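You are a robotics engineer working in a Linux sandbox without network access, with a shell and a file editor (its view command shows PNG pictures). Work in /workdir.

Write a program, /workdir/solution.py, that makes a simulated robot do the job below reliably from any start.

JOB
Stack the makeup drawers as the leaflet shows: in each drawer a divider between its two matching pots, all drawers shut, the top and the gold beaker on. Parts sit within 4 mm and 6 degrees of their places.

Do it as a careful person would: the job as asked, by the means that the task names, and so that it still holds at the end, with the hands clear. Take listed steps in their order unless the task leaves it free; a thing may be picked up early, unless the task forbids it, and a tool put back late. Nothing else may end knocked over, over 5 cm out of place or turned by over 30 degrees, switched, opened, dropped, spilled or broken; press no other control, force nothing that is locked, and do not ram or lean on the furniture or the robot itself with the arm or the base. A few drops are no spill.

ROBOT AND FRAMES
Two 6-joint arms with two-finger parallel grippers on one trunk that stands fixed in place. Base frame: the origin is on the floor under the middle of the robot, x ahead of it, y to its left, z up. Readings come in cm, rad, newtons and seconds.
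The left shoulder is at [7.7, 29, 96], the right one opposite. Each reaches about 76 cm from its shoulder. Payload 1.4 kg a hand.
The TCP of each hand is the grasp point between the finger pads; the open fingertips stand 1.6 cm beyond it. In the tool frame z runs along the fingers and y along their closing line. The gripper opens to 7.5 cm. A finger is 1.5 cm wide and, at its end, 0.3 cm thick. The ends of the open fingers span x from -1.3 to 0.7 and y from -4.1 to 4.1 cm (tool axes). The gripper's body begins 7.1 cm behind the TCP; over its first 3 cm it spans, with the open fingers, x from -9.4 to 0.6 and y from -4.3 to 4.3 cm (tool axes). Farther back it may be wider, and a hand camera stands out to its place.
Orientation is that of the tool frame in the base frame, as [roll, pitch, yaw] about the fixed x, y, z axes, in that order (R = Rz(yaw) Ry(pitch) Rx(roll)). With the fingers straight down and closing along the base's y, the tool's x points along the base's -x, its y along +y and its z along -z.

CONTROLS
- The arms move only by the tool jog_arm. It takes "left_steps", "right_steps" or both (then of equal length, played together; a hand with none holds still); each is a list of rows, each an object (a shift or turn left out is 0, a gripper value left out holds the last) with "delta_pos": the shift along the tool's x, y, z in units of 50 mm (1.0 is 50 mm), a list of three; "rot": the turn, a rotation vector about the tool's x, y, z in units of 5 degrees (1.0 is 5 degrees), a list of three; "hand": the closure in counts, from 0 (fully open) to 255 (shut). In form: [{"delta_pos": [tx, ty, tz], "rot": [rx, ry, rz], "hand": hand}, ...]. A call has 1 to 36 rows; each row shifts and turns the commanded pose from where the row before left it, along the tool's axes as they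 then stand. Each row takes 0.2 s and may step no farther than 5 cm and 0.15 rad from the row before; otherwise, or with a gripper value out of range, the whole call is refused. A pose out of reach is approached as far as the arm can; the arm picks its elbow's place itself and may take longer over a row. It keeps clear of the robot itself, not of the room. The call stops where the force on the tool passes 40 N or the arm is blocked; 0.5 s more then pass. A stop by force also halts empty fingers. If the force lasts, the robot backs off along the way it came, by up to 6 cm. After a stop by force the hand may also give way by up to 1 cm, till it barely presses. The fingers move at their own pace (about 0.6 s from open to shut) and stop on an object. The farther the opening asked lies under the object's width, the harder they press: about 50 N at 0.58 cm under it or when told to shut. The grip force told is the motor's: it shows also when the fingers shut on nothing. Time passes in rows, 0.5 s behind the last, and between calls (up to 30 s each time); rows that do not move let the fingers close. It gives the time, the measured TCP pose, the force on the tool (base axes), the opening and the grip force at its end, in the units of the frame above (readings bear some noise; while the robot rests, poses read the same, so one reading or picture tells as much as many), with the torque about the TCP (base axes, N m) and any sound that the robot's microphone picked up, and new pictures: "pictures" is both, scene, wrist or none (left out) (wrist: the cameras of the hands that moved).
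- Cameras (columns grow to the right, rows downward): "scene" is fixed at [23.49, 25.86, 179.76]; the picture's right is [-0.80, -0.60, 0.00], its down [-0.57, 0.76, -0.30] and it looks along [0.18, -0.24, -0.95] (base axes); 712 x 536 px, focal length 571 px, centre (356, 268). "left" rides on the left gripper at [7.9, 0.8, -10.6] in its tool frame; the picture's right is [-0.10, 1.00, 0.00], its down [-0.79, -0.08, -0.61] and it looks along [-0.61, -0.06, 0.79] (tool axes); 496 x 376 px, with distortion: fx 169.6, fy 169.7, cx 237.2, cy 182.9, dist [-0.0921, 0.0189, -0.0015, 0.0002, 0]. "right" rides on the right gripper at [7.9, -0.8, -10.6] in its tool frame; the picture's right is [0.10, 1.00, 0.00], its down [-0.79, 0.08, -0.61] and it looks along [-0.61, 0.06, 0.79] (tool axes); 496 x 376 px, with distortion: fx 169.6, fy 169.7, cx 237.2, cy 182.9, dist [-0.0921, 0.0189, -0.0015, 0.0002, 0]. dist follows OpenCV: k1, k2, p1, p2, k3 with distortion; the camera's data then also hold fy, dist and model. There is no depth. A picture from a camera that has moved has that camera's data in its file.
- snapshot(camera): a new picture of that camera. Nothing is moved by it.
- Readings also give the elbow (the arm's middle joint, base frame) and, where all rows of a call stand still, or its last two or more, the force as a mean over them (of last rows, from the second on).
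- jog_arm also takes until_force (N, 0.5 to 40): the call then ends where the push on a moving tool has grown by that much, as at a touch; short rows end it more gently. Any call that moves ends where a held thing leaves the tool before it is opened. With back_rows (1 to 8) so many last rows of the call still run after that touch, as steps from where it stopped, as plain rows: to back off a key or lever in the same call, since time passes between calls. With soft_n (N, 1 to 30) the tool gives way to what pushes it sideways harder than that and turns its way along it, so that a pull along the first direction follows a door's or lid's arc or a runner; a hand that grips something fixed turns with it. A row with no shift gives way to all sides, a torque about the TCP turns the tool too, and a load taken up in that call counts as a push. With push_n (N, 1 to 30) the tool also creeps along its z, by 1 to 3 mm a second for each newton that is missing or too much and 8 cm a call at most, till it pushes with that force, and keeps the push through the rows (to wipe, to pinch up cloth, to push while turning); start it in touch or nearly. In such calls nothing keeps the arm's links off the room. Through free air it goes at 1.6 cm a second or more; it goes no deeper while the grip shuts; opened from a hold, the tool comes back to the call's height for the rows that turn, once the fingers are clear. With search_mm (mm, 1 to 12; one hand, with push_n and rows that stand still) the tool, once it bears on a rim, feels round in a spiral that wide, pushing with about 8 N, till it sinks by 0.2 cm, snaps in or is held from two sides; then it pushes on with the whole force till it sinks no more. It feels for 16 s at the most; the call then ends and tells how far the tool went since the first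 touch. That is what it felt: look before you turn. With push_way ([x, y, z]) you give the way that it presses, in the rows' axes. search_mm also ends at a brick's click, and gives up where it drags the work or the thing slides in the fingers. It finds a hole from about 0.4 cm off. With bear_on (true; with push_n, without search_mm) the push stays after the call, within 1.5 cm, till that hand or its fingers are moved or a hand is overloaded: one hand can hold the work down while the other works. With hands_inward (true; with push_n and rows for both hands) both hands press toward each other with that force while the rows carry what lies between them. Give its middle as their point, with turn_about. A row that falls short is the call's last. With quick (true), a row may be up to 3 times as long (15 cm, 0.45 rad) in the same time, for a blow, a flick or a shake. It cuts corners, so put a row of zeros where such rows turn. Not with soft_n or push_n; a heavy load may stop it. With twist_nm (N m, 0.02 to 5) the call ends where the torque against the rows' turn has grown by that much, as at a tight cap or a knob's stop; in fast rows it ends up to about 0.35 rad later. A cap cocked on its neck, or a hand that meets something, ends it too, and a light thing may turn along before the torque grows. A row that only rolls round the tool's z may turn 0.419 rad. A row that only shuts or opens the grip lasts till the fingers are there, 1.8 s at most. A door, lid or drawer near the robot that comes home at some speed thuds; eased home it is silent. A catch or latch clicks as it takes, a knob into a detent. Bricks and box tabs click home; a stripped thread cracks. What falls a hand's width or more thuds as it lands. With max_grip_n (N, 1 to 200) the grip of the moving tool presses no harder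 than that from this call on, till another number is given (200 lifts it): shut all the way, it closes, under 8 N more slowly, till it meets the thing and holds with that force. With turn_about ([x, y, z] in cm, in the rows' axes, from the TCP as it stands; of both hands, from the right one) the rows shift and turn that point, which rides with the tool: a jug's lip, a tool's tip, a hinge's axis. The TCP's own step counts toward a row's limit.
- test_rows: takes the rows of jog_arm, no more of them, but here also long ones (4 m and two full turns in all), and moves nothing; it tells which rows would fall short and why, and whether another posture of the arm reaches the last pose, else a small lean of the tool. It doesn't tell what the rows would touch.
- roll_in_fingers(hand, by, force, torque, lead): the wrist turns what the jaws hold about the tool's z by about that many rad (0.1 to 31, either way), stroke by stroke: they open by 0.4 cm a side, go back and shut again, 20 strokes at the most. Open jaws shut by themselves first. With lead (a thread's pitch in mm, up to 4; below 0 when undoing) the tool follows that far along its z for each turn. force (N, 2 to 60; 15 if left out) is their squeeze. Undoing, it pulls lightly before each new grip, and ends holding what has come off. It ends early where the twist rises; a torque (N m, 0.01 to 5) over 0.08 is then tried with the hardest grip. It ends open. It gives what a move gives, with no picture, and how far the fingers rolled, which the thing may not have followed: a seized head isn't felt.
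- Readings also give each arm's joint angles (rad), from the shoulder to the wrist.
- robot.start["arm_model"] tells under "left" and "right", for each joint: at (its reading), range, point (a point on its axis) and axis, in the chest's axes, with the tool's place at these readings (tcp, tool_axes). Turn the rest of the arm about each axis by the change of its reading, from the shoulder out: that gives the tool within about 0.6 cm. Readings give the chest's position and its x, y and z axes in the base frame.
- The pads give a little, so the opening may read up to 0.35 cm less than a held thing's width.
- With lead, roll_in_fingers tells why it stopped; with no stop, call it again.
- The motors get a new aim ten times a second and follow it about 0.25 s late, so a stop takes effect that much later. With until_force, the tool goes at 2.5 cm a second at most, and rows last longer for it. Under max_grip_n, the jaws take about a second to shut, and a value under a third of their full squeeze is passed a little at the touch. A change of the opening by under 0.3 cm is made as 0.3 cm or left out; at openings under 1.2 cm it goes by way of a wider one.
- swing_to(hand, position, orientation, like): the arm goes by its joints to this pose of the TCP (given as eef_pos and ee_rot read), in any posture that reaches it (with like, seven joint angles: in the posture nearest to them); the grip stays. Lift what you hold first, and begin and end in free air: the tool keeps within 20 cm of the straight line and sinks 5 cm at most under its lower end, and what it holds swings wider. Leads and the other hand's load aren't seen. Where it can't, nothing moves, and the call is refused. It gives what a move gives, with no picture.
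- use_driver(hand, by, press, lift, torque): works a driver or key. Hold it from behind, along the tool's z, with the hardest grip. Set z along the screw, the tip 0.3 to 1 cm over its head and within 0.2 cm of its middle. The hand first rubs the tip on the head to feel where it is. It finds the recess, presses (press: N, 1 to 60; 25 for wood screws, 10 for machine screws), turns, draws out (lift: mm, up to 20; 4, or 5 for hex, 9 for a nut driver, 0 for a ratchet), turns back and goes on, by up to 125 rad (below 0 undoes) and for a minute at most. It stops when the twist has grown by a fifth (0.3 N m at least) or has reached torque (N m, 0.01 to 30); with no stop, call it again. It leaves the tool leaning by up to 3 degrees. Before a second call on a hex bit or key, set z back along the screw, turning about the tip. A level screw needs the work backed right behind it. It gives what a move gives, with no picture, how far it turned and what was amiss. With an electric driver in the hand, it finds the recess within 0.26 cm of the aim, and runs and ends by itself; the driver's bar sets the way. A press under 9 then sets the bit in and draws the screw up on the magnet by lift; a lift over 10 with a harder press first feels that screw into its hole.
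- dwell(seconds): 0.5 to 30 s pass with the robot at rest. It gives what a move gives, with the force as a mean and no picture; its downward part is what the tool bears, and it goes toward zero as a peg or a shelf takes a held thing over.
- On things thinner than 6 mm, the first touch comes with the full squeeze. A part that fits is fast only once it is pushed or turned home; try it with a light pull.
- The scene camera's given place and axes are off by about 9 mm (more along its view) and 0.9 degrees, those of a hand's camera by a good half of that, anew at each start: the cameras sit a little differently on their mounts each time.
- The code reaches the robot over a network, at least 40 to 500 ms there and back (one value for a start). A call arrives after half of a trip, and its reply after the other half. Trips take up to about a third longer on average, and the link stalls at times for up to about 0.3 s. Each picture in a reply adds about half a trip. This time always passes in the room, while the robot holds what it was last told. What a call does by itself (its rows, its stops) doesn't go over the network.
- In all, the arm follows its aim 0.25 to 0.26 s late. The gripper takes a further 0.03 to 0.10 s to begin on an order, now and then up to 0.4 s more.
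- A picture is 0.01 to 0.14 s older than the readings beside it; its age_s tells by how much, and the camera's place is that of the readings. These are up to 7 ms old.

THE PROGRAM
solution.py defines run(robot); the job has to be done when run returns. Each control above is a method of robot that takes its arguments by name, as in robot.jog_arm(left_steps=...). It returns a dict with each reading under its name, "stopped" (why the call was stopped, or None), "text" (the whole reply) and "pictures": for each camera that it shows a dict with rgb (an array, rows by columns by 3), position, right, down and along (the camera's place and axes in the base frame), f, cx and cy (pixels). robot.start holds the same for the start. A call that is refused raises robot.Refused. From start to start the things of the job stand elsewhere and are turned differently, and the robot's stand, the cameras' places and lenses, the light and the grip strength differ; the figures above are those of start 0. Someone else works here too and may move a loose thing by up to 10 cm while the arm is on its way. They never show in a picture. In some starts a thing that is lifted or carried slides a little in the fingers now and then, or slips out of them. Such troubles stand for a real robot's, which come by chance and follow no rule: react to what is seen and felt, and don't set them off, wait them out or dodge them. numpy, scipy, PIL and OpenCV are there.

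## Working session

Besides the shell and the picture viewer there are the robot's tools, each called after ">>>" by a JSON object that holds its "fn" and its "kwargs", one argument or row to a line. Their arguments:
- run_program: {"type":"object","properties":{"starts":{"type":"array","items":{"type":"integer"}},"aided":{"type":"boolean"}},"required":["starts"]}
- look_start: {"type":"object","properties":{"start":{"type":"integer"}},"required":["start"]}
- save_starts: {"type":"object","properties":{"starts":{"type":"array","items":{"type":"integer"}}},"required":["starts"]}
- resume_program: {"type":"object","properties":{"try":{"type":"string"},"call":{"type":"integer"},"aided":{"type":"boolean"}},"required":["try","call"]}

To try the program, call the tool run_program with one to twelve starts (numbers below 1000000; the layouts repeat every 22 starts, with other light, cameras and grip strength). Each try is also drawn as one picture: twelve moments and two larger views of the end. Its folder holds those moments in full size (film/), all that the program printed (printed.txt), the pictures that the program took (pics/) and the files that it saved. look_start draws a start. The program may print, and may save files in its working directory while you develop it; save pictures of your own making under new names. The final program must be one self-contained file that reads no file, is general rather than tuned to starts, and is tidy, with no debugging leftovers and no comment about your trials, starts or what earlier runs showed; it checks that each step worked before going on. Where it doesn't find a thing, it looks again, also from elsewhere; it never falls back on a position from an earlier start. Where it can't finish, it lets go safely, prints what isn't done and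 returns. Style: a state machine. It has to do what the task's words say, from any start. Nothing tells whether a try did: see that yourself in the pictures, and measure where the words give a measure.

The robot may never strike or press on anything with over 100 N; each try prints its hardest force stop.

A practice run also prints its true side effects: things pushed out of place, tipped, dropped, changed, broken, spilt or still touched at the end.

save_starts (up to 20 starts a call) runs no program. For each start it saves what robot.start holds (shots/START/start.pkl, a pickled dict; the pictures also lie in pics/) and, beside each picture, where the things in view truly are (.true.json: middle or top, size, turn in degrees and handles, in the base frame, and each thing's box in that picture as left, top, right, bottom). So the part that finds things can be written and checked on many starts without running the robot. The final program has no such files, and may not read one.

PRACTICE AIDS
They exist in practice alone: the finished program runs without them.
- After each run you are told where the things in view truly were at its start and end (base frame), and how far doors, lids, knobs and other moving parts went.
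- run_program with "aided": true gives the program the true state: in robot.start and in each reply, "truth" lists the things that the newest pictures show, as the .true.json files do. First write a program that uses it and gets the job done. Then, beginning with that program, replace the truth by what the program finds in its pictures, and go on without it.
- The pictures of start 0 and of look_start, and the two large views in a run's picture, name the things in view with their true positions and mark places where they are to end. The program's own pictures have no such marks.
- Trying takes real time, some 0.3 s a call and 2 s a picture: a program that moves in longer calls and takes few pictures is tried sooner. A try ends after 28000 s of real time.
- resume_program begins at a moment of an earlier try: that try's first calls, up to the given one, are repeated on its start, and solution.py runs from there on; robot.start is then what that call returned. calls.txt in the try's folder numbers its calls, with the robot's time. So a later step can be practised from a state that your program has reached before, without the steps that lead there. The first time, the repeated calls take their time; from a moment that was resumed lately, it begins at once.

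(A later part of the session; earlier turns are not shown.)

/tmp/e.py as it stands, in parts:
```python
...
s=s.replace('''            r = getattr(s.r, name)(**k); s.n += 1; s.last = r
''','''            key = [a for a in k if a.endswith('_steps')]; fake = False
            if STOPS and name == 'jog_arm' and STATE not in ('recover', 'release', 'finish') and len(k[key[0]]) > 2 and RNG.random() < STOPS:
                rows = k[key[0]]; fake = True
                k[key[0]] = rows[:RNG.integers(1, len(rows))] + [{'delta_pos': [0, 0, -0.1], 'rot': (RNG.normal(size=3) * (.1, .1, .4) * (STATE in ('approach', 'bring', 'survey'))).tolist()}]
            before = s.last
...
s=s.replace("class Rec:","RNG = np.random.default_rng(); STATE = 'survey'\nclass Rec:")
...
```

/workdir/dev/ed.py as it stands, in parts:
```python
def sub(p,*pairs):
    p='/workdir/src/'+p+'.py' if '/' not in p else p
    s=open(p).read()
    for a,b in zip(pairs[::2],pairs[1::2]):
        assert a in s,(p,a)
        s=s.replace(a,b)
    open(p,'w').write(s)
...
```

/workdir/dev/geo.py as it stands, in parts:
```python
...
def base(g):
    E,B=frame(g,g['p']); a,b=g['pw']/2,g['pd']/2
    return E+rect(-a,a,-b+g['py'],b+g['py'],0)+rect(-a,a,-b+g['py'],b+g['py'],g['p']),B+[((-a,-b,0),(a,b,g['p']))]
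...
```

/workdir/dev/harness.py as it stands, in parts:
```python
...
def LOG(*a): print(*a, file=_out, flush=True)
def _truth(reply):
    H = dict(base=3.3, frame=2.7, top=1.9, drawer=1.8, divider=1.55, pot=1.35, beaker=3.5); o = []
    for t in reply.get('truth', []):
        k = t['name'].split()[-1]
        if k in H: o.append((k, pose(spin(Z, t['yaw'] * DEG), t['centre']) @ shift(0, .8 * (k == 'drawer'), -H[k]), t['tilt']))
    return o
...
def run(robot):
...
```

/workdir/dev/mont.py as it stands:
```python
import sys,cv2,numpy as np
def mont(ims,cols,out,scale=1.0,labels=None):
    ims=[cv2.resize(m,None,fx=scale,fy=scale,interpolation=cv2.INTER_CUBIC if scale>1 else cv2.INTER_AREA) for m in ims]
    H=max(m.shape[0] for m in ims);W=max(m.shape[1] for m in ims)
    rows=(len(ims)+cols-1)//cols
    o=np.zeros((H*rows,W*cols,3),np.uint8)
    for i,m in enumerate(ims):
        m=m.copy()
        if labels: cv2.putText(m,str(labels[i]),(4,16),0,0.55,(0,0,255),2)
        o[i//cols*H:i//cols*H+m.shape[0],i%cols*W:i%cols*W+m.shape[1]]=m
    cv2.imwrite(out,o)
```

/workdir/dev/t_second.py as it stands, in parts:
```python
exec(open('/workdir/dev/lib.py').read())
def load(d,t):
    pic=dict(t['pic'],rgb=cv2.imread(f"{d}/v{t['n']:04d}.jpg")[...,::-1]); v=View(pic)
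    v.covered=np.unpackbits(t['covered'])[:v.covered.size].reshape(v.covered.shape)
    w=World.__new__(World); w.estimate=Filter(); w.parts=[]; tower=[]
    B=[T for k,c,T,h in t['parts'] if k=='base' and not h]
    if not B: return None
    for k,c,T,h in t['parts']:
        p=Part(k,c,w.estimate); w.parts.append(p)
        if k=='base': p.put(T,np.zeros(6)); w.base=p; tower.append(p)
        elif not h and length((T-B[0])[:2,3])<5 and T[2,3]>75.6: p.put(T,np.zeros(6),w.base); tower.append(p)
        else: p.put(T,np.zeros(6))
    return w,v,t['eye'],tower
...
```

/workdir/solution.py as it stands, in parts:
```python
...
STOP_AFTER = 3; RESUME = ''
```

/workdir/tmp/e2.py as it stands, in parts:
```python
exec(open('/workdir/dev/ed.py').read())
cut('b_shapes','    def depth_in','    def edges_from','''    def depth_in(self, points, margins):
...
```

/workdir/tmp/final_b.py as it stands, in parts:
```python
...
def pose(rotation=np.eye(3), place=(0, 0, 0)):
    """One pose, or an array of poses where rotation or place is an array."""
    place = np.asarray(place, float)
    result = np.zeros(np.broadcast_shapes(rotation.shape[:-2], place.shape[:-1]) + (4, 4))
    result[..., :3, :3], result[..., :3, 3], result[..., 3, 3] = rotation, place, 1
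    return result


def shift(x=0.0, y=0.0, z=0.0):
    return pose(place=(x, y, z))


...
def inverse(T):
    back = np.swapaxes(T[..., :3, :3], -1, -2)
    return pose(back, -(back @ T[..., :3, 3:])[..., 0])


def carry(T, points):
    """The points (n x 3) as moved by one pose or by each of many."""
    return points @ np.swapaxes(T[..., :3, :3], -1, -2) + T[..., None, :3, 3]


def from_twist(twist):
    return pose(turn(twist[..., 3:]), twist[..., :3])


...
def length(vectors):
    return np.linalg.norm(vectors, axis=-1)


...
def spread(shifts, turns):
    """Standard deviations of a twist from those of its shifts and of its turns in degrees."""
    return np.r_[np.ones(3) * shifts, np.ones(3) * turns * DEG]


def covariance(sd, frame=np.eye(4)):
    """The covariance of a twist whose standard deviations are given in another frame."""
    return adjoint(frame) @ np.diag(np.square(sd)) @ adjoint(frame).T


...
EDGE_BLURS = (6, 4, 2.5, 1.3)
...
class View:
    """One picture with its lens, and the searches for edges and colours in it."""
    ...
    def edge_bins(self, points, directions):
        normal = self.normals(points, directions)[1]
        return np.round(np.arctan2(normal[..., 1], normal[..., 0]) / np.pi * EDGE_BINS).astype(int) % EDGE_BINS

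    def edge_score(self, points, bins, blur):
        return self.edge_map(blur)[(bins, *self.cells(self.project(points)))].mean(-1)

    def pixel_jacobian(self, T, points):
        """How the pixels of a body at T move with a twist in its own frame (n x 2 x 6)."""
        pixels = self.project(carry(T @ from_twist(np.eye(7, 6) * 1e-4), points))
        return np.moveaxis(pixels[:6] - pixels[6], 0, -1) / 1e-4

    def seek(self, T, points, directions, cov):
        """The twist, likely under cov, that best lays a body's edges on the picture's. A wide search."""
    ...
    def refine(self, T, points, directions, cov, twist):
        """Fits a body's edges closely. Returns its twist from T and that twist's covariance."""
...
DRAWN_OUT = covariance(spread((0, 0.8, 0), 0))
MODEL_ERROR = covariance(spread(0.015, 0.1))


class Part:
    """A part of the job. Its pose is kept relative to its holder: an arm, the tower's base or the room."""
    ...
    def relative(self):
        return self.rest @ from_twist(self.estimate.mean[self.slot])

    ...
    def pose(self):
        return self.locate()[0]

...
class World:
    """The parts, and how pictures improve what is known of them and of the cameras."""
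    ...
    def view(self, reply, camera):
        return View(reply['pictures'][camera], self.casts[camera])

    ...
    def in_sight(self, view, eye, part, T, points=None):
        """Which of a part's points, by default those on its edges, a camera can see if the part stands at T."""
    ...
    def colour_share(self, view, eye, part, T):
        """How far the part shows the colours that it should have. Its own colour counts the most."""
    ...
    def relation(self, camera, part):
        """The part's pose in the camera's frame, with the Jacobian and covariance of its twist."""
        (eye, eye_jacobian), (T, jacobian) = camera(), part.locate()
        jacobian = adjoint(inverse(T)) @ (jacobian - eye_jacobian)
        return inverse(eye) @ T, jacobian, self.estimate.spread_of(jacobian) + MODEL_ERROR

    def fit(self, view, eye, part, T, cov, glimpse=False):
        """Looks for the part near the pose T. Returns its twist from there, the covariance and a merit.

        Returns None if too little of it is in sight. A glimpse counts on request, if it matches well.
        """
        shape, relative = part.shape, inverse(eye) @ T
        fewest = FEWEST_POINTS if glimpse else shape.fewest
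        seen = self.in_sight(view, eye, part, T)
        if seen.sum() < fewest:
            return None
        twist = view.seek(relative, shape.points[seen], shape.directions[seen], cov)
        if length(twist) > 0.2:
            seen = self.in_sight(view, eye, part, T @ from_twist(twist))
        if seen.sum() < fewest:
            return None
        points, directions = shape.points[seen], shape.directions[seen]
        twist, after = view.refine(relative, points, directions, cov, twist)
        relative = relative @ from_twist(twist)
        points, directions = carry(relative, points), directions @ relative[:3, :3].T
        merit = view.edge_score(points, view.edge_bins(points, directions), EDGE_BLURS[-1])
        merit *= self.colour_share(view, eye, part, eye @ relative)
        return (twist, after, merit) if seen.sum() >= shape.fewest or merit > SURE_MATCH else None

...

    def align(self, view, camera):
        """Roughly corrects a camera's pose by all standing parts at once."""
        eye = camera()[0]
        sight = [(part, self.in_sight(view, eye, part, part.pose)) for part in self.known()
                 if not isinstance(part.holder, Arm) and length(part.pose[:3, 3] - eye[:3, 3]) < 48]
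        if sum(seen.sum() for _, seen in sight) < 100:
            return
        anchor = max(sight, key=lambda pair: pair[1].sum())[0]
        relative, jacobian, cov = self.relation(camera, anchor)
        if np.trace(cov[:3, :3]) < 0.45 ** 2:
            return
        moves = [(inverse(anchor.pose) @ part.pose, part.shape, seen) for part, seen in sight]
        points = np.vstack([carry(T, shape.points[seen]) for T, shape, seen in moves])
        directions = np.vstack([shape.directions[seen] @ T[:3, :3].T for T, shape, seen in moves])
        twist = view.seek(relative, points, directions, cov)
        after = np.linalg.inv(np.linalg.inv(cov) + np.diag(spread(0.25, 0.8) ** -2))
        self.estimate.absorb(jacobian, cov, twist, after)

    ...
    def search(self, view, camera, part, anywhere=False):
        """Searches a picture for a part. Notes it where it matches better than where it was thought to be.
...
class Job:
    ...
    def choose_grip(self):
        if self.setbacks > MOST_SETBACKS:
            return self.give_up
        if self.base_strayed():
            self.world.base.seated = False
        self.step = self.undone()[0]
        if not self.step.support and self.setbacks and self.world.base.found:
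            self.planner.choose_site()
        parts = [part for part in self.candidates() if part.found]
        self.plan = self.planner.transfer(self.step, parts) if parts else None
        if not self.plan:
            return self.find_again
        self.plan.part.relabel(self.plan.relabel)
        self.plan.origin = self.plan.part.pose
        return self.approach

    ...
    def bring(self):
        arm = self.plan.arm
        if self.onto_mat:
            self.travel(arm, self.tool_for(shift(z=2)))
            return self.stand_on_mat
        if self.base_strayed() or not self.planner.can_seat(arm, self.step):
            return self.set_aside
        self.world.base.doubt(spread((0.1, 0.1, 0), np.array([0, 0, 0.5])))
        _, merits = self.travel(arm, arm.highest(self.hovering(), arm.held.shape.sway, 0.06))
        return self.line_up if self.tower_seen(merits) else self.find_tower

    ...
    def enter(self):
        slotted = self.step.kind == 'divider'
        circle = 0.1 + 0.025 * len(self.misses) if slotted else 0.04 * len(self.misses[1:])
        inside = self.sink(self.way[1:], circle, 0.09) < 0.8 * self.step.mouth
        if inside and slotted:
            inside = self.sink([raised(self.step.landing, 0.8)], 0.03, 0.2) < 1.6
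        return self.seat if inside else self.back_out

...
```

```bash
cd /workdir && cat > dev/replay2.py <<'E'
# replay2.py RUN [srcdir] [last_call]: feeds a dev run's replies and pictures to the program again -> tmp/rp/log.txt
import sys,glob,os,json,pickle
RUN=glob.glob('/workdir/runs/'+sys.argv[1])[0]; SRC=sys.argv[2] if len(sys.argv)>2 else '/workdir/src'; LAST=int(sys.argv[3]) if len(sys.argv)>3 else 9999
for _f in sorted(glob.glob(SRC+'/*.py')): exec(compile(open(_f).read(),_f,'exec'))
DROPS=[]; STOPS=0
exec(open('/workdir/dev/harness.py').read()); STOP_AFTER=99; RESUME=''
class Mock:
    class Refused(Exception): pass
    def __init__(s):
        s.start=pickle.load(open('/workdir/shots/%s/start.pkl'%RUN.split('start')[-1],'rb'))
        s.tr,calls=pickle.load(open(RUN+'/trace.pkl','rb')); s.calls=calls[:LAST]; s.truth={t['n']:t['truth'] for t in s.tr}
        s.files=[f for f in sorted(glob.glob(RUN+'/pics/*.json')) if '/000_' not in f and 'true' not in f]
    def pic(s,cam):
        f=s.files.pop(0); assert cam in f.split('/')[-1],f
        d=json.load(open(f)); d['rgb']=cv2.imread(f[:-4]+'png')[...,::-1].copy(); return d
    def next(s,name,k):
        if not s.calls: raise KeyboardInterrupt
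        n,nm,kk,r=s.calls.pop(0)
        if nm!=name or set(kk)!=set(k): 
            if name=='jog_arm' and nm==name and 'pictures' in k and 'pictures' not in kk and [a for a in k if 'steps' in a]==[a for a in kk if 'steps' in a]: return s.next(name,k)
            LOG('OUT OF STEP',n); raise KeyboardInterrupt
        r=dict(r,pictures={})
        if s.truth.get(n): r['truth']=s.truth[n]
        cam=k.get('camera') or k.get('pictures') and ('left' if 'left_steps' in k else 'right')
        if cam: r['pictures'][cam]=s.pic(cam)
        return r
    def snapshot(s,**k): return s.next('snapshot',k)
    def jog_arm(s,**k): return s.next('jog_arm',k)
    def swing_to(s,**k): return s.next('swing_to',k)
if os.environ.get('HOOK'): exec(open(os.environ['HOOK']).read())
OUT=os.environ.get('OUT','/workdir/tmp/rp'); os.makedirs(OUT,exist_ok=True); os.chdir(OUT); os.system('rm -f *')
run(Mock())
E
cat > /tmp/hook.py <<'E'
_l2=World.look
def l2(self,arm,reply):
    if self.base.found and not self.base.holder:
        c=self.relation(arm.camera,self.base)[2]; LOG('      sd',np.sqrt(np.diag(c))*np.r_[10,10,10,57,57,57])
    o=_l2(self,arm,reply)
    tr=_truth(reply); s=[]
    for p,m in o[1].items():
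        if m and m>.3 and p.kind in ('base','drawer','frame','top','beaker','pot'):
            c=[t for t in tr if t[0]==p.kind]
            if c: t=min(c,key=lambda t:length(t[1][:3,3]-p.pose[:3,3])); s.append('%s(%.0f,%.0f):%.0f,%.0f'%(p.kind[:2],*t[1][:2,3],*(10*(p.pose-t[1])[:2,3])))
    LOG('      err',' '.join(s)); return o
World.look=l2
E
HOOK=/tmp/hook.py python dev/replay2.py 041_start4412 /workdir/src 33; cut -c1-210 tmp/rp/log.txt
```

```text
      sd [28.3  32.23 31.41  3.95  2.69  3.34]
 #4 survey r w7.50 Fz-2 off-0.0 | po60 ra59 po63 po61 di53 di51 ba49 be37 di48
      err po(50,-29):-1,-11 po(44,-36):-0,-11 po(50,-36):-0,-11 ba(66,-8):-0,-11
      sd [7.69 8.89 8.36 1.04 1.04 1.29]
 #5 survey r w7.50 Fz-0 off0.1 | po62 be46 po61 po61 po53 po60 po53 di37
      err po(44,-36):-1,-12 po(43,-29):-2,-12 po(41,-23):-2,-11 po(50,-36):-1,-12 po(50,-29):-1,-12 po(48,-22):-1,-12
      sd [30.1  33.84 33.28  3.88  2.59  3.49]
 #7 survey l w7.50 Fz-0 off-0.2 | fr58 dr53 dr52 dr56
      err fr(40,14):5,-11 dr(55,12):4,-13 dr(42,29):6,-9 dr(54,30):6,-12
      sd [3.59 3.96 3.59 0.52 0.43 0.42]
 #8 survey l w7.50 Fz-2 off-0.1 | dr53 dr52 to51 fr51
      err dr(42,29):7,-10 dr(54,30):7,-13 to(66,30):7,-15 fr(68,11):5,-14
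      sd [3.14 3.6  3.21 0.53 0.38 0.46]
 #10 survey r w7.50 Fz0 off0.1 | ra57 di47 di50 di49
      err 
      sd [4.15 2.94 2.91 0.41 0.42 0.52]
 #11 survey r w7.50 Fz0 off-0.0 | ba38 fr47 dr47
      err ba(66,-8):2,-13 fr(40,14):5,-10 dr(55,12):4,-13
      sd [3.11 2.32 4.17 0.42 0.38 0.35]
 #12 survey r w7.50 Fz1 off0.3 | fr48 po57 po55 po53
      err fr(40,14):4,-10 po(41,-23):-1,-10 po(48,-22):-1,-12 po(43,-29):-2,-10
      sd [1.77 2.06 2.79 0.36 0.26 0.27]
 #13 survey r w7.50 Fz1 off0.0 | po61 po59 po53 po48 po46
      err po(41,-23):-1,-9 po(43,-29):-2,-10 po(48,-22):-0,-11 po(44,-36):-3,-10 po(50,-29):-2,-11
APPROACH wood base at 0 cm right at [65.67 -8.73 74.81] lean 0 yaw -96 grip [ 6.5  -0.99  4.31] tilt 37 cost 2.7 spot None
      sd [3.49 3.58 2.84 0.42 0.29 2.01]
 #14 approac r w2.77 Fz-1 off0.2 T@g -1.6 0.1 54.0/0.0 0.5 0.2 | ba*52
      err ba(66,-8):2,-12 fr(68,11):4,-13
      sd [0.8  0.7  0.82 0.22 0.18 0.2 ]
 #15 approac r w2.77 Fz1 off0.5 T@g -0.6 0.0 34.7/0.1 0.3 0.2 | ba*54
      err ba(66,-8):2,-12 fr(68,11):4,-13
      sd [0.83 0.75 0.92 0.21 0.17 0.18]
 #16 grasp r w2.77 Fz-1 off0.4 T@g -0.2 -0.1 -2.3/-0.1 0.0 0.0 | ba*53
      err ba(66,-8):2,-12 fr(68,11):4,-13
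 #18 lift r w1.18 Fz-6 off-3.2 P@g 11.4 193.3 4.9/-3.2 -1.3 -6.9 hand -1.6 -0.2 -1.4/-0.1 -0.2 -0.1 | ba*55
      err ba(64,-8):-1,-12 fr(68,11):4,-13
 #19 lift r w1.18 Fz-6 off-4.7 P@g 19.4 173.7 11.8/-7.3 -3.6 -6.2 hand -1.5 -0.3 -1.4/-0.0 -0.1 -0.1 | ba*52
      err ba(63,-9):-2,-13 fr(68,11):4,-14
 #20 bring r w1.18 Fz-3 off-2.6 P@g 7.6 -10.2 16.1/-1.6 -2.0 0.4 hand -1.6 -0.3 -1.4/-0.0 -0.2 -0.2 | ba*54 po35 ra35 di33 di32
      err ba(44,-8):-1,-11 po(41,-23):-2,-10 po(48,-22):-1,-11 po(43,-29):-3,-10 po(50,-29):-2,-11 fr(40,14):4,-9 po(44,-36):-3,-11 po(50,-36):-3,-11
 #21 stand_o r w1.18 Fz-5 off-2.7 P@g 2.3 -2.3 7.9/-0.6 -0.4 0.2 | ba*57 ra32 di31
      err ba(45,-7):-0,-9 po(41,-23):-2,-9 po(48,-22):-1,-11 po(43,-29):-3,-10 fr(40,14):4,-9 po(50,-29):-3,-11 po(50,-36):-3,-11
 #22 stand_o r w1.18 Fz0 off-2.1 P@g 0.8 -0.3 0.6/-0.0 -0.1 0.2 | ba*55 ra28 di32 di33
      err ba(45,-7):-0,-10 po(41,-23):-2,-9 po(48,-22):-1,-11 po(43,-29):-3,-10 fr(40,14):3,-9 po(50,-29):-3,-11 po(50,-36):-4,-11
      sd [3.87 4.03 0.86 0.3  0.29 2.04]
 #24 release r w2.27 Fz-1 off-0.4 P@g 0.5 -0.0 0.5/-0.1 -0.1 0.7 | ba*55 di34
      err ba(45,-7):-1,-9 po(41,-23):-3,-9 po(48,-22):-2,-11 po(43,-29):-4,-10 fr(40,14):3,-9 po(50,-29):-4,-11 po(50,-36):-5,-12
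APPROACH yellow drawer at 2 cm left at [54.31 28.37 74.8 ] lean 0 yaw -89 grip [ 2.01 -3.75  2.7 ] tilt 28 cost 0.8 spot None
      sd [4.48 9.74 6.07 1.21 0.82 2.  ]
 #26 approac l w1.90 Fz-0 off-0.2 T@g -7.7 0.5 51.6/-0.2 1.3 0.1 | dr*61 fr12
      err dr(54,30):5,-11 dr(42,29):5,-10 to(66,30):6,-15 dr(55,12):2,-13
      sd [0.79 1.28 1.12 0.28 0.23 0.24]
 #27 approac l w1.90 Fz0 off0.3 T@g -1.5 0.3 35.1/0.3 0.1 0.3 | dr*60
      err dr(54,30):6,-11 dr(42,29):6,-10 to(66,30):7,-15 fr(40,14):4,-10 dr(55,12):3,-13
      sd [0.78 1.15 0.99 0.26 0.21 0.23]
 #28 grasp l w1.90 Fz0 off0.3 T@g 0.6 -0.6 0.1/0.1 0.1 -0.1 | dr*50
      err dr(54,30):7,-12 dr(42,29):7,-10 to(66,30):7,-15 fr(40,14):4,-10 dr(55,12):3,-13 fr(68,11):4,-15
      sd [0.8  1.1  0.91 0.24 0.21 0.23]
 #30 lift l w0.25 Fz-2 off-0.8 P@g -363.1 95.0 11.5/-1.3 -0.3 0.2 hand 0.3 -0.1 -0.9/-0.2 -0.0 -0.3 TRUE -363.2 96.9 12.5 0 t1 | dr*49
      err dr(53,30):7,-12 dr(42,29):7,-10 to(66,30):7,-15 fr(40,14):4,-10 dr(55,12):4,-13
      sd [5.4  6.38 3.67 0.52 0.51 0.99]
 #31 bring l w0.25 Fz-0 off-0.5 P@g 3.9 2.1 91.9/0.1 0.1 -1.1 hand 0.1 0.1 -0.7/0.0 -0.1 -0.1 TRUE -9.4 2.5 93.5 1 t1 | dr*46 ba46
      err dr(45,-6):-1,-22 ba(45,-7):-1,-9
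      sd [1.68 1.61 1.73 0.38 0.37 0.5 ]
 #32 line_up l w0.25 Fz-2 off-0.6 P@g 1.9 -3.8 52.1/-0.3 -4.9 0.1 TRUE -12.8 -2.4 53.5 2 t4 | dr*46 di-1
      err dr(44,-6):-2,-23
      sd [1.31 1.27 1.15 0.32 0.29 0.45]
 #33 enter l w0.25 Fz3 off1.4 P@g 1.7 -2.9 44.4/1.3 2.5 0.0 TRUE -10.7 -1.4 46.5 2 t3 | dr*31 di20
      err dr(45,-6):-2,-21
end cpu 19 site (array([45., -8.]), -90)
```

```bash
cd /workdir && cat src/b_shapes.py | sed -n 1,174p; cat dev/ed.py; cat dev/lib.py
```

```text
# ---------------------------------------------------------------------------------- the parts' shapes
# A part's origin is the middle of its foot, x runs along its front and the front faces -y.

LEVEL = 4.6
PLINTH = 1.2
FRAME_FLOOR = 0.45
DRAWER_FLOOR = 0.28
DRAWER_SHUT = -0.32
RACK_SLOTS = (-4, 0, 4)
ROUND = 24
FEWEST_POINTS = 16


def outline(corners, z):
    return [((*a, z), (*b, z)) for a, b in zip(corners, corners[1:] + corners[:1])]


def uprights(corners, low, high):
    return [((*corner, low), (*corner, high)) for corner in corners]


def oblong(x, y, middle=(0, 0)):
    return [(middle[0] + i * x, middle[1] + j * y) for i, j in ((-1, -1), (1, -1), (1, 1), (-1, 1))]


def ring(radius, middle=(0, 0), count=36):
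    angles = np.arange(count) * 2 * np.pi / count
    return list(zip(middle[0] + radius * np.cos(angles), middle[1] + radius * np.sin(angles)))


def block_edges(corners, low, high):
    return outline(corners, low) + outline(corners, high) + uprights(corners, low, high)


def patch(xs, ys, z):
    return [(x, y, z) for x in xs for y in ys]


class Shape:
    """Edges and colour patches to see a part by, solid boxes to keep clear of, and how many turns look alike."""

    def __init__(self, edges, solids, patches, turns=1):
        edges = np.array(edges, float)
        along = edges[:, 1] - edges[:, 0]
        counts = np.maximum(5 if turns == 2 else 1, (length(along) / 0.35).astype(int))
        share = np.concatenate([np.arange(1, n + 1) / (n + 1) for n in counts])
        owner = np.repeat(np.arange(len(edges)), counts)
        self.points = edges[owner, 0] + along[owner] * share[:, None]
        self.directions = along[owner] / length(along[owner])[:, None]
        self.fewest = FEWEST_POINTS if turns == ROUND else max(FEWEST_POINTS, len(owner) // 10)
        self.solids = np.array(solids, float)
        self.size = np.abs(self.solids).max((0, 1))
        # How much lower the part may hang after a slide in the fingers.
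        self.sway = 0.35 * self.size[:2].max()
        self.foot = np.array([(*corner, 0) for corner in oblong(*self.solids[:, 1, :2].max(0))])
        xs, ys = (np.linspace(-half, half, int(half) + 2) for half in self.size[:2])
        self.underside = np.array(patch(xs, ys, 0))
        self.patches = {colour: np.array(points, float) for colour, points in patches.items()}
        self.turns = turns

    def depth_in(self, points, margins):
        """How far points would have to rise to clear the solids, when those are wider by the points' margins."""
        depth = np.full(points.shape[:-1], -np.inf)
        margins = np.broadcast_to(margins, depth.shape)[..., None]
        near = (np.abs(points[..., :2]) < self.size[:2] + margins).all(-1)
        close, margins = points[near][:, None], margins[near][:, None]
        over = (close[..., :2] > self.solids[:, 0, :2] - margins) & (close[..., :2] < self.solids[:, 1, :2] + margins)
        depth[near] = np.where(over.all(-1), self.solids[:, 1, 2] - close[..., 2], -np.inf).max(-1)
        return depth

    def edges_from(self, eye):
        """Which points lie on an edge as seen from there. A round wall has an upright one where the eye grazes it."""
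        if self.turns != ROUND:
            return True
        outward, ray = self.points[:, :2], eye[:2] - self.points[:, :2]
        facing = (outward * ray).sum(1) / length(outward) / length(ray)
        on_top = self.points[:, 2] > self.size[2] - 0.01
        return np.where(self.directions[:, 2] > 0.9, np.abs(facing) < 0.09, on_top | (facing > 0))

    def hides(self, points, eye, margin):
        """Which of the points lie behind a solid that has grown by the margin."""
        ray = eye - points
        ray = np.where(np.abs(ray) < 1e-9, 1e-9, ray)
        near = (self.solids[:, None, 0] - margin - points) / ray
        far = (self.solids[:, None, 1] + margin - points) / ray
        enter, leave = np.minimum(near, far).max(-1), np.maximum(near, far).min(-1)
        return ((leave > np.maximum(enter, 0)) & (enter < 1)).any(0)


def overlap(points, obstacles, margin):
    """How far each set of points would have to rise to clear the obstacles, given as (shape, pose)."""
    depths = [shape.depth_in(carry(inverse(T), points), margin).max(-1) for shape, T in obstacles]
    return np.max(depths + [MAT_TOP - points[..., 2].min(-1)], axis=0)


def drawer_shape():
    x, y, z, wall = 5.78, 3.885, 3.48, 0.265
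    inside = oblong(x - wall, y - wall)
    edges = block_edges(oblong(x, y), 0, z) + outline(inside, z)
    solids = [((-x, -y, 0), (x, y, DRAWER_FLOOR)), ((-x, -y, 0), (wall - x, y, z)), ((x - wall, -y, 0), (x, y, z)),
              ((-x, -y, 0), (x, wall - y, z)), ((-x, y - wall, 0), (x, y, z)),
              ((-0.52, -y, 0), (0.52, -3.25, 3.2)), ((-0.52, 3.25, 0), (0.52, y, 3.2)),
              ((-0.4, -5.4, 1.2), (0.4, -4.6, 2.0))]
    return Shape(edges, solids, {'own': patch((-4.6, -2, 2, 4.6), (-2.8, 0, 2.8), z)})


def frame_shape(foot=0.0):
    x, y, z, side, back, floor = 7.07, 4.235, foot + 4.5, 1.19, 0.58, foot + FRAME_FLOOR
    walls = [(-x, -y), (side - x, -y), (side - x, y - back), (x - side, y - back), (x - side, -y),
             (x, -y), (x, y), (-x, y)]
    edges = (outline(walls, z) + uprights(walls, floor, z) + outline(oblong(x, y), foot)
             + outline(walls[1:5], floor))
    solids = [((-x, -y, foot), (x, y, floor)), ((-x, -y, foot), (side - x, y, z)),
              ((x - side, -y, foot), (x, y, z)), ((-x, y - back, foot), (x, y, z))]
    solids += [((pin - 0.25, -1.72, z), (pin + 0.25, -1.22, z + 0.85)) for pin in (-6.5, 6.5)]
    patches = {'own': patch((-6.5, 6.5), (-3.5, 0.5, 2, 3.5), z) + patch((-4, 0, 4), (-2, 2), floor)}
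    rim = patch((-6, -3, 0, 3, 6), (-4.7, 4.7), foot) + patch((-7.5, 7.5), (-3, 0, 3), foot)
    patches['marble' if foot else 'not marble'] = rim
    if foot:
        edges += outline(oblong(7.81, 5.01), 0) + outline(oblong(7.81, 5.01), foot - 0.1)
        solids.append(((-7.81, -5.01, 0), (7.81, 5.01, foot - 0.1)))
    return Shape(edges, solids, patches)


def top_shape():
    x, y, z, fin = 7.08, 4.26, 1.28, 3.62
    edges = (block_edges(oblong(x, y), 0, z) + block_edges(oblong(0.275, 2.95), z, fin)
             + outline(ring(2.28, (-3.3, 0)), z) + outline(oblong(2.22, 3.21, (3.3, 0)), z))
    solids = [((-x, -y, 0), (x, y, z)), ((-0.275, -2.95, 0), (0.275, 2.95, fin))]
    return Shape(edges, solids, {'own': patch((-6.3, -3.3, 3.3, 6.3), (-3.5, 0, 3.5), z)})


def divider_shape():
    x, y, z = 0.2, 3.55, 3.1
    return Shape(block_edges(oblong(x, y), 0, z), [((-x, -y, 0), (x, y, z))],
                 {'own': patch((0,), (-3.1, -2.4, -1.7, 1.7, 2.4, 3.1), z)}, turns=2)


def rack_shape(filled=()):
    x, y, z = 5.2, 2.0, 1.15
    edges, solids = block_edges(oblong(x, y), 0, z), [((-x, -y, 0), (x, y, z))]
    for slot in filled:
        edges += block_edges(oblong(0.2, 3.55, (slot, 0)), 0.4, 3.5)
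        solids.append(((slot - 0.2, -3.55, 0.4), (slot + 0.2, 3.55, 3.5)))
    return Shape(edges, solids,
                 {'own': patch((-4.8, -2.7, -2, -1.3, 1.3, 2, 2.7, 4.8), (-1.3, 0, 1.3), z),
                  'green': patch((-2.5, -1.5, 1.5, 2.5), (-3.2, 3.2), 0) + patch((-6.5, 6.5), (-1, 1), 0),
                  'white': patch(RACK_SLOTS, (-3, -1, 1, 3), 3.2)}, turns=2)


def round_shape(edges, radius, z, patch_radius):
    corners = (radius - 0.05) * spin(Z, np.array([18, 45, 72]) * DEG)[:, :2, 0]
    solids = [((-x, -y, 0), (x, y, z)) for x, y in corners]
    return Shape(edges, solids, {'own': [(*point, z) for point in ring(patch_radius, count=12)]}, ROUND)


def pot_shape():
    radius, z = 1.92, 2.67
    edges = (outline(ring(radius), z) + outline(ring(radius), 1.57) + outline(ring(1.88), 0.08)
             + uprights(ring(radius), 0.2, 2.5))
    return round_shape(edges, radius, z, 1.4)


def beaker_shape():
    radius, z = 2.15, 7.0
    edges = block_edges(ring(radius), 0, z) + outline(ring(radius - 0.25), z)
    return round_shape(edges, radius, z, 1.5)


SHAPES = {'base': frame_shape(PLINTH), 'frame': frame_shape(), 'top': top_shape(), 'drawer': drawer_shape(),
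          'rack': rack_shape(), 'divider': divider_shape(), 'pot': pot_shape(), 'beaker': beaker_shape()}
FULL_RACK = rack_shape(RACK_SLOTS)

def sub(p,*pairs):
    p='/workdir/src/'+p+'.py' if '/' not in p else p
    s=open(p).read()
    for a,b in zip(pairs[::2],pairs[1::2]):
        assert a in s,(p,a)
        s=s.replace(a,b)
    open(p,'w').write(s)
def cut(p,a,b,new):
    p='/workdir/src/'+p+'.py'
    s=open(p).read();i=s.index(a);j=s.index(b,i) if b else len(s)
    open(p,'w').write(s[:i]+new+s[j:])
import glob,pickle,sys,os,json,time
for _f in sorted(glob.glob('/workdir/src/*.py')): exec(compile(open(_f).read(),_f,'exec'))
sys.path.insert(0,'/workdir/dev')
from mont import mont
np.set_printoptions(precision=2,suppress=True,linewidth=220)
def tilt_of(T): return np.arccos(np.clip(T[2, 2], -1, 1))
TABLE_TOP=74.
def truth_parts(things):
    out=[]
    for t in things:
        k=t['name'].split()[-1];c=t['centre']
        if k not in SHAPES: continue
        out.append((k,t['name'],pose(spin(Z,t['yaw']*DEG),c)@shift(0,.8 if k=='drawer' else 0,-t['size'][2]/2 if 0 else -dict(base=3.3,frame=2.7,top=1.9,drawer=1.8,divider=1.55,pot=1.35,beaker=3.5,rack=.6)[k]),t['tilt']))
    return out
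def draw(w,view,eye,z=2,parts=None):
    im=cv2.resize(np.clip(view.image,0,255).astype(np.uint8)[...,::-1],None,fx=z,fy=z,interpolation=cv2.INTER_CUBIC)
    c=cv2.resize(view.covered,None,fx=z,fy=z,interpolation=0);im[cv2.morphologyEx(c,cv2.MORPH_GRADIENT,np.ones((2,2)))>0]=(255,0,255)
    for p in parts or w.known():
        s=w.in_sight(view,eye,p,p.pose,p.shape.points)
        for u in view.project(carry(inverse(eye)@p.pose,p.shape.points[s])): cv2.circle(im,tuple(np.round((u+.5)*z-.5).astype(int).tolist()),1,(0,0,255) if isinstance(p.holder,Arm) else (0,255,0),-1)
    return im
def rigid(A,B):
    a,b=A.mean(0),B.mean(0);H=(A-a)[:,:2].T@(B-b)[:,:2];th=np.arctan2(H[0,1]-H[1,0],H[0,0]+H[1,1]);R=spin(Z,th);return pose(R,b-R@a)
def versus(w,tp):
    P=[p for p in w.known() if any(k==p.kind for k,*_ in tp)];Ts=[min([T for k,n,T,t in tp if k==p.kind],key=lambda T:length(T[:3,3]-p.pose[:3,3])) for p in P]
    G=rigid(np.array([p.pose[:3,3] for p in P]),np.array([T[:3,3] for T in Ts]));out={}
    for p,T in zip(P,Ts):
        M=G@p.pose;per=2*np.pi/p.shape.turns;out[p]=np.r_[M[:3,3]-T[:3,3],0 if p.kind=='pot' else ((yaw_of(M)-yaw_of(T)+per/2)%per-per/2)/DEG]
    return out
```

```bash
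cd /workdir && cat > /tmp/e.py <<'E'
exec(open('/workdir/dev/ed.py').read())
sub('d_world',
'''MODEL_ERROR = covariance(spread(0.015, 0.1))
''','''MODEL_ERROR = covariance(spread(0.015, 0.1))
# How far off the tower may be, once an edge of one of its walls has been taken for the next one.
MISTAKEN = spread((0.8, 0.8, 0.25), np.array([0.5, 0.5, 2]))
''',
'''        relative = relative @ from_twist(twist)
        points, directions = carry(relative, points), directions @ relative[:3, :3].T
        merit = view.edge_score(points, view.edge_bins(points, directions), EDGE_BLURS[-1])
        merit *= self.colour_share(view, eye, part, eye @ relative)
''','''        relative = relative @ from_twist(twist)
        merit = view.match(relative, points, directions) * self.colour_share(view, eye, part, eye @ relative)
''',
'''    def align(self, view, camera):
''','''    def joint_edges(self, view, eye, parts, anchor):
        """The edge points that are in sight on these parts, and their directions, in the frame of an anchor."""
        sight = [(inverse(anchor.pose) @ part.pose, part.shape, self.in_sight(view, eye, part, part.pose))
                 for part in parts]
        return (np.vstack([carry(T, shape.points[seen]) for T, shape, seen in sight]),
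                np.vstack([shape.directions[seen] @ T[:3, :3].T for T, shape, seen in sight]))

    def align(self, view, camera):
''')
sub('b_view',
'''    def pixel_jacobian(self, T, points):
''','''    def match(self, T, points, directions):
        """How closely the edges of a body at T lie on the picture's."""
        points, directions = carry(T, points), directions @ T[:3, :3].T
        return self.edge_score(points, self.edge_bins(points, directions), EDGE_BLURS[-1])

    def pixel_jacobian(self, T, points):
''')
E
python /tmp/e.py
cat > dev/t_third.py <<'E'
# offline: second opinion on the tower over all logged looks. t_third.py GLOB OUT
exec(open('/workdir/dev/lib.py').read())
import importlib; src=open('/workdir/dev/t_second.py').read(); exec(src[src.index('def load'):src.index('TIGHT=')])
TIGHT=covariance(spread(.08,.3)); WIDE=covariance(MISTAKEN)
def colour(w,v,eye,tower):
    return min(w.colour_share(v,eye,p,p.pose) for p in tower if p.kind in('base','frame','top','drawer'))
def second(w,v,eye,tower):
    b=w.base; rest=b.rest; rel=inverse(eye)@b.pose; P,D=w.joint_edges(v,eye,tower,b)
    if len(P)<20: return None
    m0=v.match(rel@from_twist(v.refine(rel,P,D,TIGHT,np.zeros(6))[0]),P,D); raw=v.match(rel,P,D); c0=colour(w,v,eye,tower)
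    tw=v.seek(rel,P,D,WIDE); b.rest=rest@from_twist(tw); Q,E=w.joint_edges(v,eye,tower,b); c1=colour(w,v,eye,tower); b.rest=rest
    if len(Q)<20: return None
    tw,after=v.refine(rel,Q,E,WIDE,tw)
    return dict(m0=m0,raw=raw,m1=v.match(rel@from_twist(tw),Q,E),n0=len(P),n1=len(Q),tw=tw,c0=c0,c1=c1,sd=np.sqrt(np.diag(after)))
rng=np.random.default_rng(0); out=[]; t0=time.time()
for d in sorted(glob.glob(sys.argv[1])):
    tr,calls=pickle.load(open(d+'/trace.pkl','rb')); placed=False
    for t in tr:
        placed|=t['tag']=='release'
        L=placed and load(d,t)
        if not L: continue
        w,v,eye,tower=L
        if length((eye-w.base.pose)[:2,3])>22: continue
        main=t['tag'] in('bring','back_out','find_tower','approach')
        if not main and rng.random()>.35: continue
        held=[k for k,c,T,h in t['parts'] if h]; row=dict(d=d.split('/')[-1],n=t['n'],tag=t['tag'],kind=held and held[0],top=max(p.pose[2,3] for p in tower)-w.base.pose[2,3])
        row['true']=second(w,v,eye,tower)
        if main and held and length((([T for k,c,T,h in t['parts'] if h][0])-w.base.pose)[:2,3])<5:
            rest=w.base.rest; a=rng.choice([0,np.pi,rng.uniform(0,6.28)]); w.base.rest=rest@shift(*rng.uniform(.7,1.4)*np.r_[np.cos(a),np.sin(a)])
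            for _ in range(2):
                P,D=w.joint_edges(v,eye,tower,w.base)
                if len(P)>20: w.base.rest=w.base.rest@from_twist(v.refine(inverse(eye)@w.base.pose,P,D,TIGHT*2,np.zeros(6))[0])
            r=row['off']=second(w,v,eye,tower)
            if r: top=shift(z=row['top']); r['e0']=length((w.base.pose@top-rest@top)[:2,3]); r['e1']=length((w.base.pose@from_twist(r['tw'])@top-rest@top)[:2,3])
        out.append(row)
    pickle.dump(out,open(sys.argv[2],'wb'))
print(len(out),round(time.time()-t0))
E
export OMP_NUM_THREADS=1 OPENBLAS_NUM_THREADS=1
(timeout 560 python dev/t_third.py 'runs/03[08]_start*' tmp/t3a.pkl &
timeout 560 python dev/t_third.py 'runs/032_start*' tmp/t3b.pkl & wait); python -c "
import pickle
for f in 'ab': o=pickle.load(open(f'/workdir/tmp/t3{f}.pkl','rb')); print(len(o),o[-1]['d'])"
```

```text
773 299
1272 500
1272 038_start227
773 032_start219
```

```bash
cd /workdir && diff -rq src tmp/src_b
cp tmp/final_b.py solution.py
cat > dev/t_third2.py <<'E'
import pickle,sys,numpy as np
np.set_printoptions(precision=2,suppress=True,linewidth=200)
out=[r for f in sys.argv[1:] for r in pickle.load(open(f,'rb'))]
T=[r for r in out if r['true']]; O=[r for r in out if r.get('off') and r['off']['e0']>.3]
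print(len(T),len(O))
far=lambda s:np.linalg.norm(s['tw'][:3])>.3
print('true m0',np.percentile([r['true']['m0'] for r in T],[1,10,50]),'alias m0',np.percentile([r['off']['m0'] for r in O],[10,50,90,99]))
for key in ('m0','raw'):
  for g in (.05,.07,.1):
    for share in (0,.7):
        acc=lambda s:far(s) and s['m1']>max(s[key]+g,.42) and s['n1']>share*s['n0'] and min(s['n0'],s['n1'])>=30
        print(key,g,share,'false',sum(acc(r['true']) for r in T),'recovered %.3f wrong %.3f'%(np.mean([acc(r['off']) and r['off']['e1']<.3 for r in O]),np.mean([acc(r['off']) and r['off']['e1']>=.3 for r in O])))
for r in T:
    s=r['true']
    if far(s) and s['m1']>max(s['m0']+.05,.42): print(r['d'],r['n'],r['tag'],r['kind'],'%.2f %.2f %.2f'%(s['raw'],s['m0'],s['m1']),s['n0'],s['n1'],s['tw'][:3],'%.2f %.2f'%(s['c0'],s['c1']))
E
python dev/t_third2.py tmp/t3a.pkl tmp/t3b.pkl
```

```text
Files src/b_view.py and tmp/src_b/b_view.py differ
Files src/d_world.py and tmp/src_b/d_world.py differ
1956 519
true m0 [0.38 0.46 0.53] alias m0 [0.19 0.3  0.42 0.58]
m0 0.05 0 false 6 recovered 0.871 wrong 0.015
m0 0.05 0.7 false 6 recovered 0.863 wrong 0.012
m0 0.07 0 false 6 recovered 0.865 wrong 0.012
m0 0.07 0.7 false 6 recovered 0.857 wrong 0.010
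m0 0.1 0 false 6 recovered 0.859 wrong 0.008
m0 0.1 0.7 false 6 recovered 0.852 wrong 0.006
raw 0.05 0 false 9 recovered 0.869 wrong 0.015
raw 0.05 0.7 false 8 recovered 0.861 wrong 0.012
raw 0.07 0 false 8 recovered 0.867 wrong 0.013
raw 0.07 0.7 false 8 recovered 0.859 wrong 0.010
raw 0.1 0 false 7 recovered 0.861 wrong 0.010
raw 0.1 0.7 false 7 recovered 0.854 wrong 0.008
030_start202 39 line_up drawer 0.46 0.46 0.61 75 81 [ 0.53  0.01 -0.03] 1.00 0.95
030_start206 140 line_up drawer 0.37 0.37 0.59 24 25 [ 0.53 -0.34  0.05] 1.00 1.00
032_start213 44 bring drawer 0.13 0.13 0.53 44 53 [ 0.33 -1.74 -0.18] 1.00 1.00
032_start213 45 find_tower drawer 0.16 0.16 0.60 45 49 [-0.   -1.73 -0.16] 1.00 1.00
032_start213 46 find_tower drawer 0.37 0.37 0.58 214 225 [ 0.07 -0.64 -0.13] 0.80 1.00
032_start213 56 approach [] 0.09 0.15 0.58 50 60 [-0.04  0.72  0.08] 1.00 1.00
032_start213 57 approach [] 0.09 0.17 0.63 34 39 [-0.18  0.73 -0.11] 1.00 1.00
```

```bash
cd /workdir && g(){ grep -E "^ #($2) " runs/$1/log.txt | cut -c1-150; echo; }; g 030_start202 '33|34|35|36|37|38|39|40|41|42'; g 030_start206 '138|139|140|141|142'; g 032_start213 '44|45|46|47|48|49|56|57|58|59'; python dev/show.py 030_start206 140 z1.2; cp tmp/s.png tmp/s1.png; python dev/show.py 032_start213 44 56 z1.2; python -c "
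import cv2,numpy as np
a,b=cv2.imread('/workdir/tmp/s1.png'),cv2.imread('/workdir/tmp/s.png'); cv2.imwrite('/workdir/tmp/s.png',np.hstack([a,b])[:330])"
```

```text
 #33 bring l w0.26 Fz1 off-0.3 P@g -2.1 -3.8 88.2/-0.3 0.1 0.3 hand 2.0 -0.2 -0.2/-0.3 0.2 0.1 TRUE -3.2 -0.0 89.5 0 t0 | dr*49
 #34 find_to l w0.26 Fz-2 off-0.7 P@g -4.4 -1.1 96.1/-0.1 -0.0 0.2 TRUE -3.9 -1.2 96.5 0 t0 | dr*50 ba32
 #35 find_to l w0.26 Fz-3 off-0.1 P@g -58.0 62.2 92.4/0.4 -0.1 -0.2 TRUE -57.3 63.1 92.5 -1 t0 | dr*48 ba35
 #36 find_to l w0.26 Fz-1 off-0.1 P@g -2.0 -2.7 67.8/-0.1 -0.1 0.5 TRUE 0.5 -2.1 67.5 0 t1 | dr*51 ba63
 #37 line_up l w0.26 Fz-2 off-0.5 P@g 3.3 -3.6 53.4/-0.0 -4.9 -0.3 TRUE 4.0 -3.3 52.5 -1 t5 | dr*52 ba48
 #38 line_up l w0.26 Fz-1 off-0.5 P@g 4.5 -3.6 53.8/-0.0 -4.9 -0.0 TRUE 4.0 -3.3 52.5 -1 t5 | dr*52 ba50
 #39 line_up l w0.26 Fz-1 off-0.6 P@g 3.2 -3.3 52.5/0.3 -5.1 -0.0 TRUE 1.8 -2.8 51.5 -1 t5 | dr*51 ba47
 #40 enter l w0.26 Fz-0 off0.1 P@g -0.6 -2.3 28.7/0.0 -0.7 -0.1 TRUE 0.6 -2.1 27.5 -1 t1 | dr*50 ba53 di34
 #41 seat l w0.26 Fz1 off0.5 P@g -0.6 -1.7 1.2/0.1 -0.2 0.1 TRUE 1.2 -0.9 0.5 0 t0 | ba15 dr*62
 #42 slide_s l w0.26 Fz-0 off0.0 P@g 0.8 -0.0 1.2/-0.5 -0.1 -0.1 TRUE 0.8 1.0 0.5 -1 t1 | ba38 dr*59 di26

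 #138 line_up l w0.26 Fz0 off-0.3 P@g 2.1 -1.9 54.9/0.2 -5.3 0.2 TRUE -1.0 -1.8 54.5 0 t5 | dr*50
 #139 line_up l w0.26 Fz-1 off0.3 P@g 0.0 -3.4 52.7/0.1 -4.8 0.4 TRUE -2.0 -2.8 52.5 0 t5 | dr*50 fr40
 #140 line_up l w0.26 Fz-2 off0.1 P@g 2.3 -5.0 51.9/-0.2 -4.9 -0.1 TRUE -0.0 -4.8 51.5 0 t5 | dr*49 fr35
 #141 enter l w0.26 Fz-1 off0.3 P@g 1.0 -5.6 27.5/-0.3 -0.1 -0.3 TRUE 1.1 -5.8 27.5 -1 t0 | dr*52 fr65
 #142 seat l w0.26 Fz2 off0.7 P@g 0.5 -5.0 1.2/-0.1 -0.2 0.0 TRUE 1.0 -4.8 0.5 0 t1 | fr43 dr*54

 #44 bring l w0.26 Fz-2 off-0.8 P@g -0.6 -7.7 88.5/-0.5 0.2 -0.1 hand 0.5 0.4 0.1/-0.7 0.0 -0.2 TRUE -4.1 8.3 91.5 -0 t1 | dr*47
 #45 find_to l w0.26 Fz-4 off-0.2 P@g -0.7 -8.0 97.5/-0.5 0.2 -0.1 TRUE -4.1 7.3 100.5 -0 t1 | dr*48
 #46 find_to l w0.26 Fz-1 off-0.2 P@g -44.9 45.0 91.2/0.3 0.2 1.0 TRUE -45.5 51.0 92.5 1 t1 | dr*48 ba30
 #47 find_to l w0.26 Fz-1 off-0.0 P@g -1.2 -2.5 68.7/0.4 -0.3 0.1 TRUE -1.2 -2.8 68.5 -0 t0 | dr*49 ba54
 #48 line_up l w0.26 Fz-2 off-0.8 P@g 1.0 -3.7 53.9/-0.0 -4.0 0.1 TRUE -0.3 -3.8 53.5 -0 t5 | dr*46 ba51 di10
 #49 line_up l w0.26 Fz-1 off-0.8 P@g 2.4 -4.4 52.3/0.0 -5.7 0.0 TRUE 0.9 -4.8 52.5 -1 t5 | dr*47 ba54 di13
 #56 approac r w1.98 Fz-1 off-0.4 T@g -1.8 -1.4 53.0/-0.3 0.5 0.5 | di*51
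 #57 approac r w1.98 Fz0 off0.5 T@g 0.2 -0.3 33.6/-0.3 0.2 -0.1 | di*49
 #58 grasp r w1.98 Fz1 off0.5 T@g -0.5 0.2 -0.7/-0.1 0.2 -0.1 | di*41
```

View /workdir/tmp/s.png

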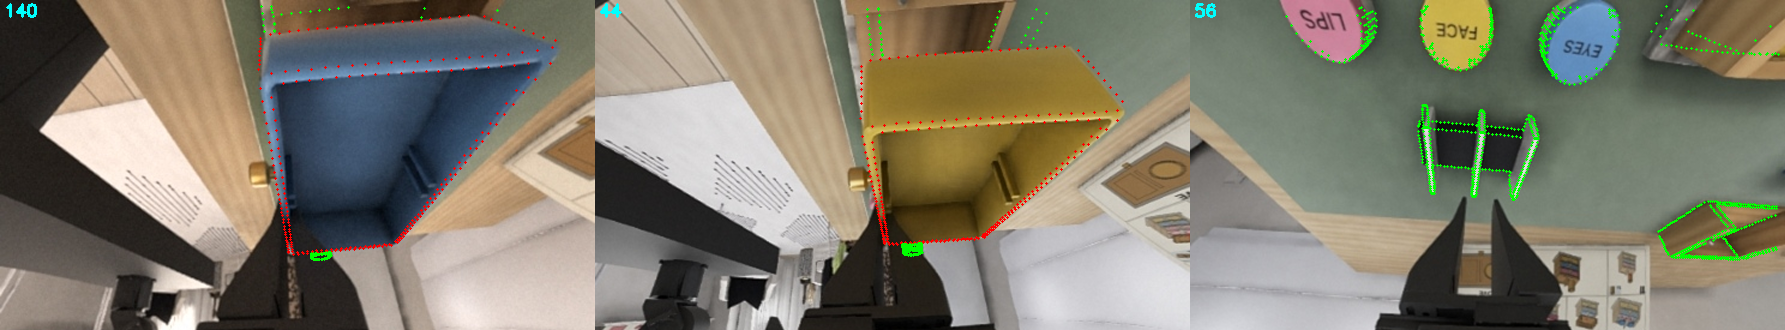

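```bash
cd /workdir && cat > /tmp/st.py <<'E'
import glob,re,numpy as np,collections
rows=collections.defaultdict(list)
for f in sorted(glob.glob('/workdir/runs/0[1-4][0-9]_start*/log.txt')):
    if f[14:17]<'018' or '186' in f: continue
    for blk in open(f).read().split('APPROACH ')[1:]:
        h=blk.split('\n')[0]
        if ' drawer at' not in h or 'spot None' not in h or ' enter ' not in blk: continue
        m=re.search(r'grip \[ *(\S+) +(\S+) +(\S+) *\] tilt (\d+)',h); x,y,t=float(m[1]),float(m[2]),int(m[4])
        kind='side' if abs(x)>5 else ('near' if abs(x)>2.7 else 'far')+('F' if y<0 else 'B')
        e=[np.hypot(float(a)-float(c),float(b)-float(d)) for a,b,c,d in re.findall(r'line_up .*P@g (\S+) (\S+) .*TRUE (\S+) (\S+)',blk)]
        rows[kind,t].append((blk.count(' back_ou '),'FIND_TOWER' in blk,e[-1] if e else np.nan,blk.count(' line_up ')))
for k in sorted(rows):
    a=np.array(rows[k],float); print(k,len(a),'missed %.2f'%(a[:,0]>0).mean(),'misses',int(a[:,0].sum()),'find_tower',int(a[:,1].sum()),'err %.1f max %.1f'%(np.nanmedian(a[:,2]),np.nanmax(a[:,2])),'looks %.1f'%np.median(a[:,3]))
E
python /tmp/st.py 2>&1 | grep -v Warn
```

```text
('farF', 0) 2 missed 0.00 misses 0 find_tower 0 err 1.6 max 1.9 looks 1.5
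('farF', 10) 73 missed 0.05 misses 20 find_tower 7 err 1.5 max 201.4 looks 2.0
('farF', 19) 122 missed 0.00 misses 0 find_tower 5 err 1.7 max 4.0 looks 2.0
('farF', 28) 60 missed 0.03 misses 8 find_tower 6 err 2.0 max 170.6 looks 2.0
('farF', 37) 16 missed 0.00 misses 0 find_tower 0 err 1.8 max 171.3 looks 2.0
('nearF', 10) 2 missed 0.50 misses 5 find_tower 1 err 6.8 max 12.4 looks 11.0
('nearF', 19) 3 missed 0.00 misses 0 find_tower 1 err 2.7 max 2.8 looks 3.0
('nearF', 28) 9 missed 0.00 misses 0 find_tower 0 err 3.3 max 4.1 looks 2.0
```

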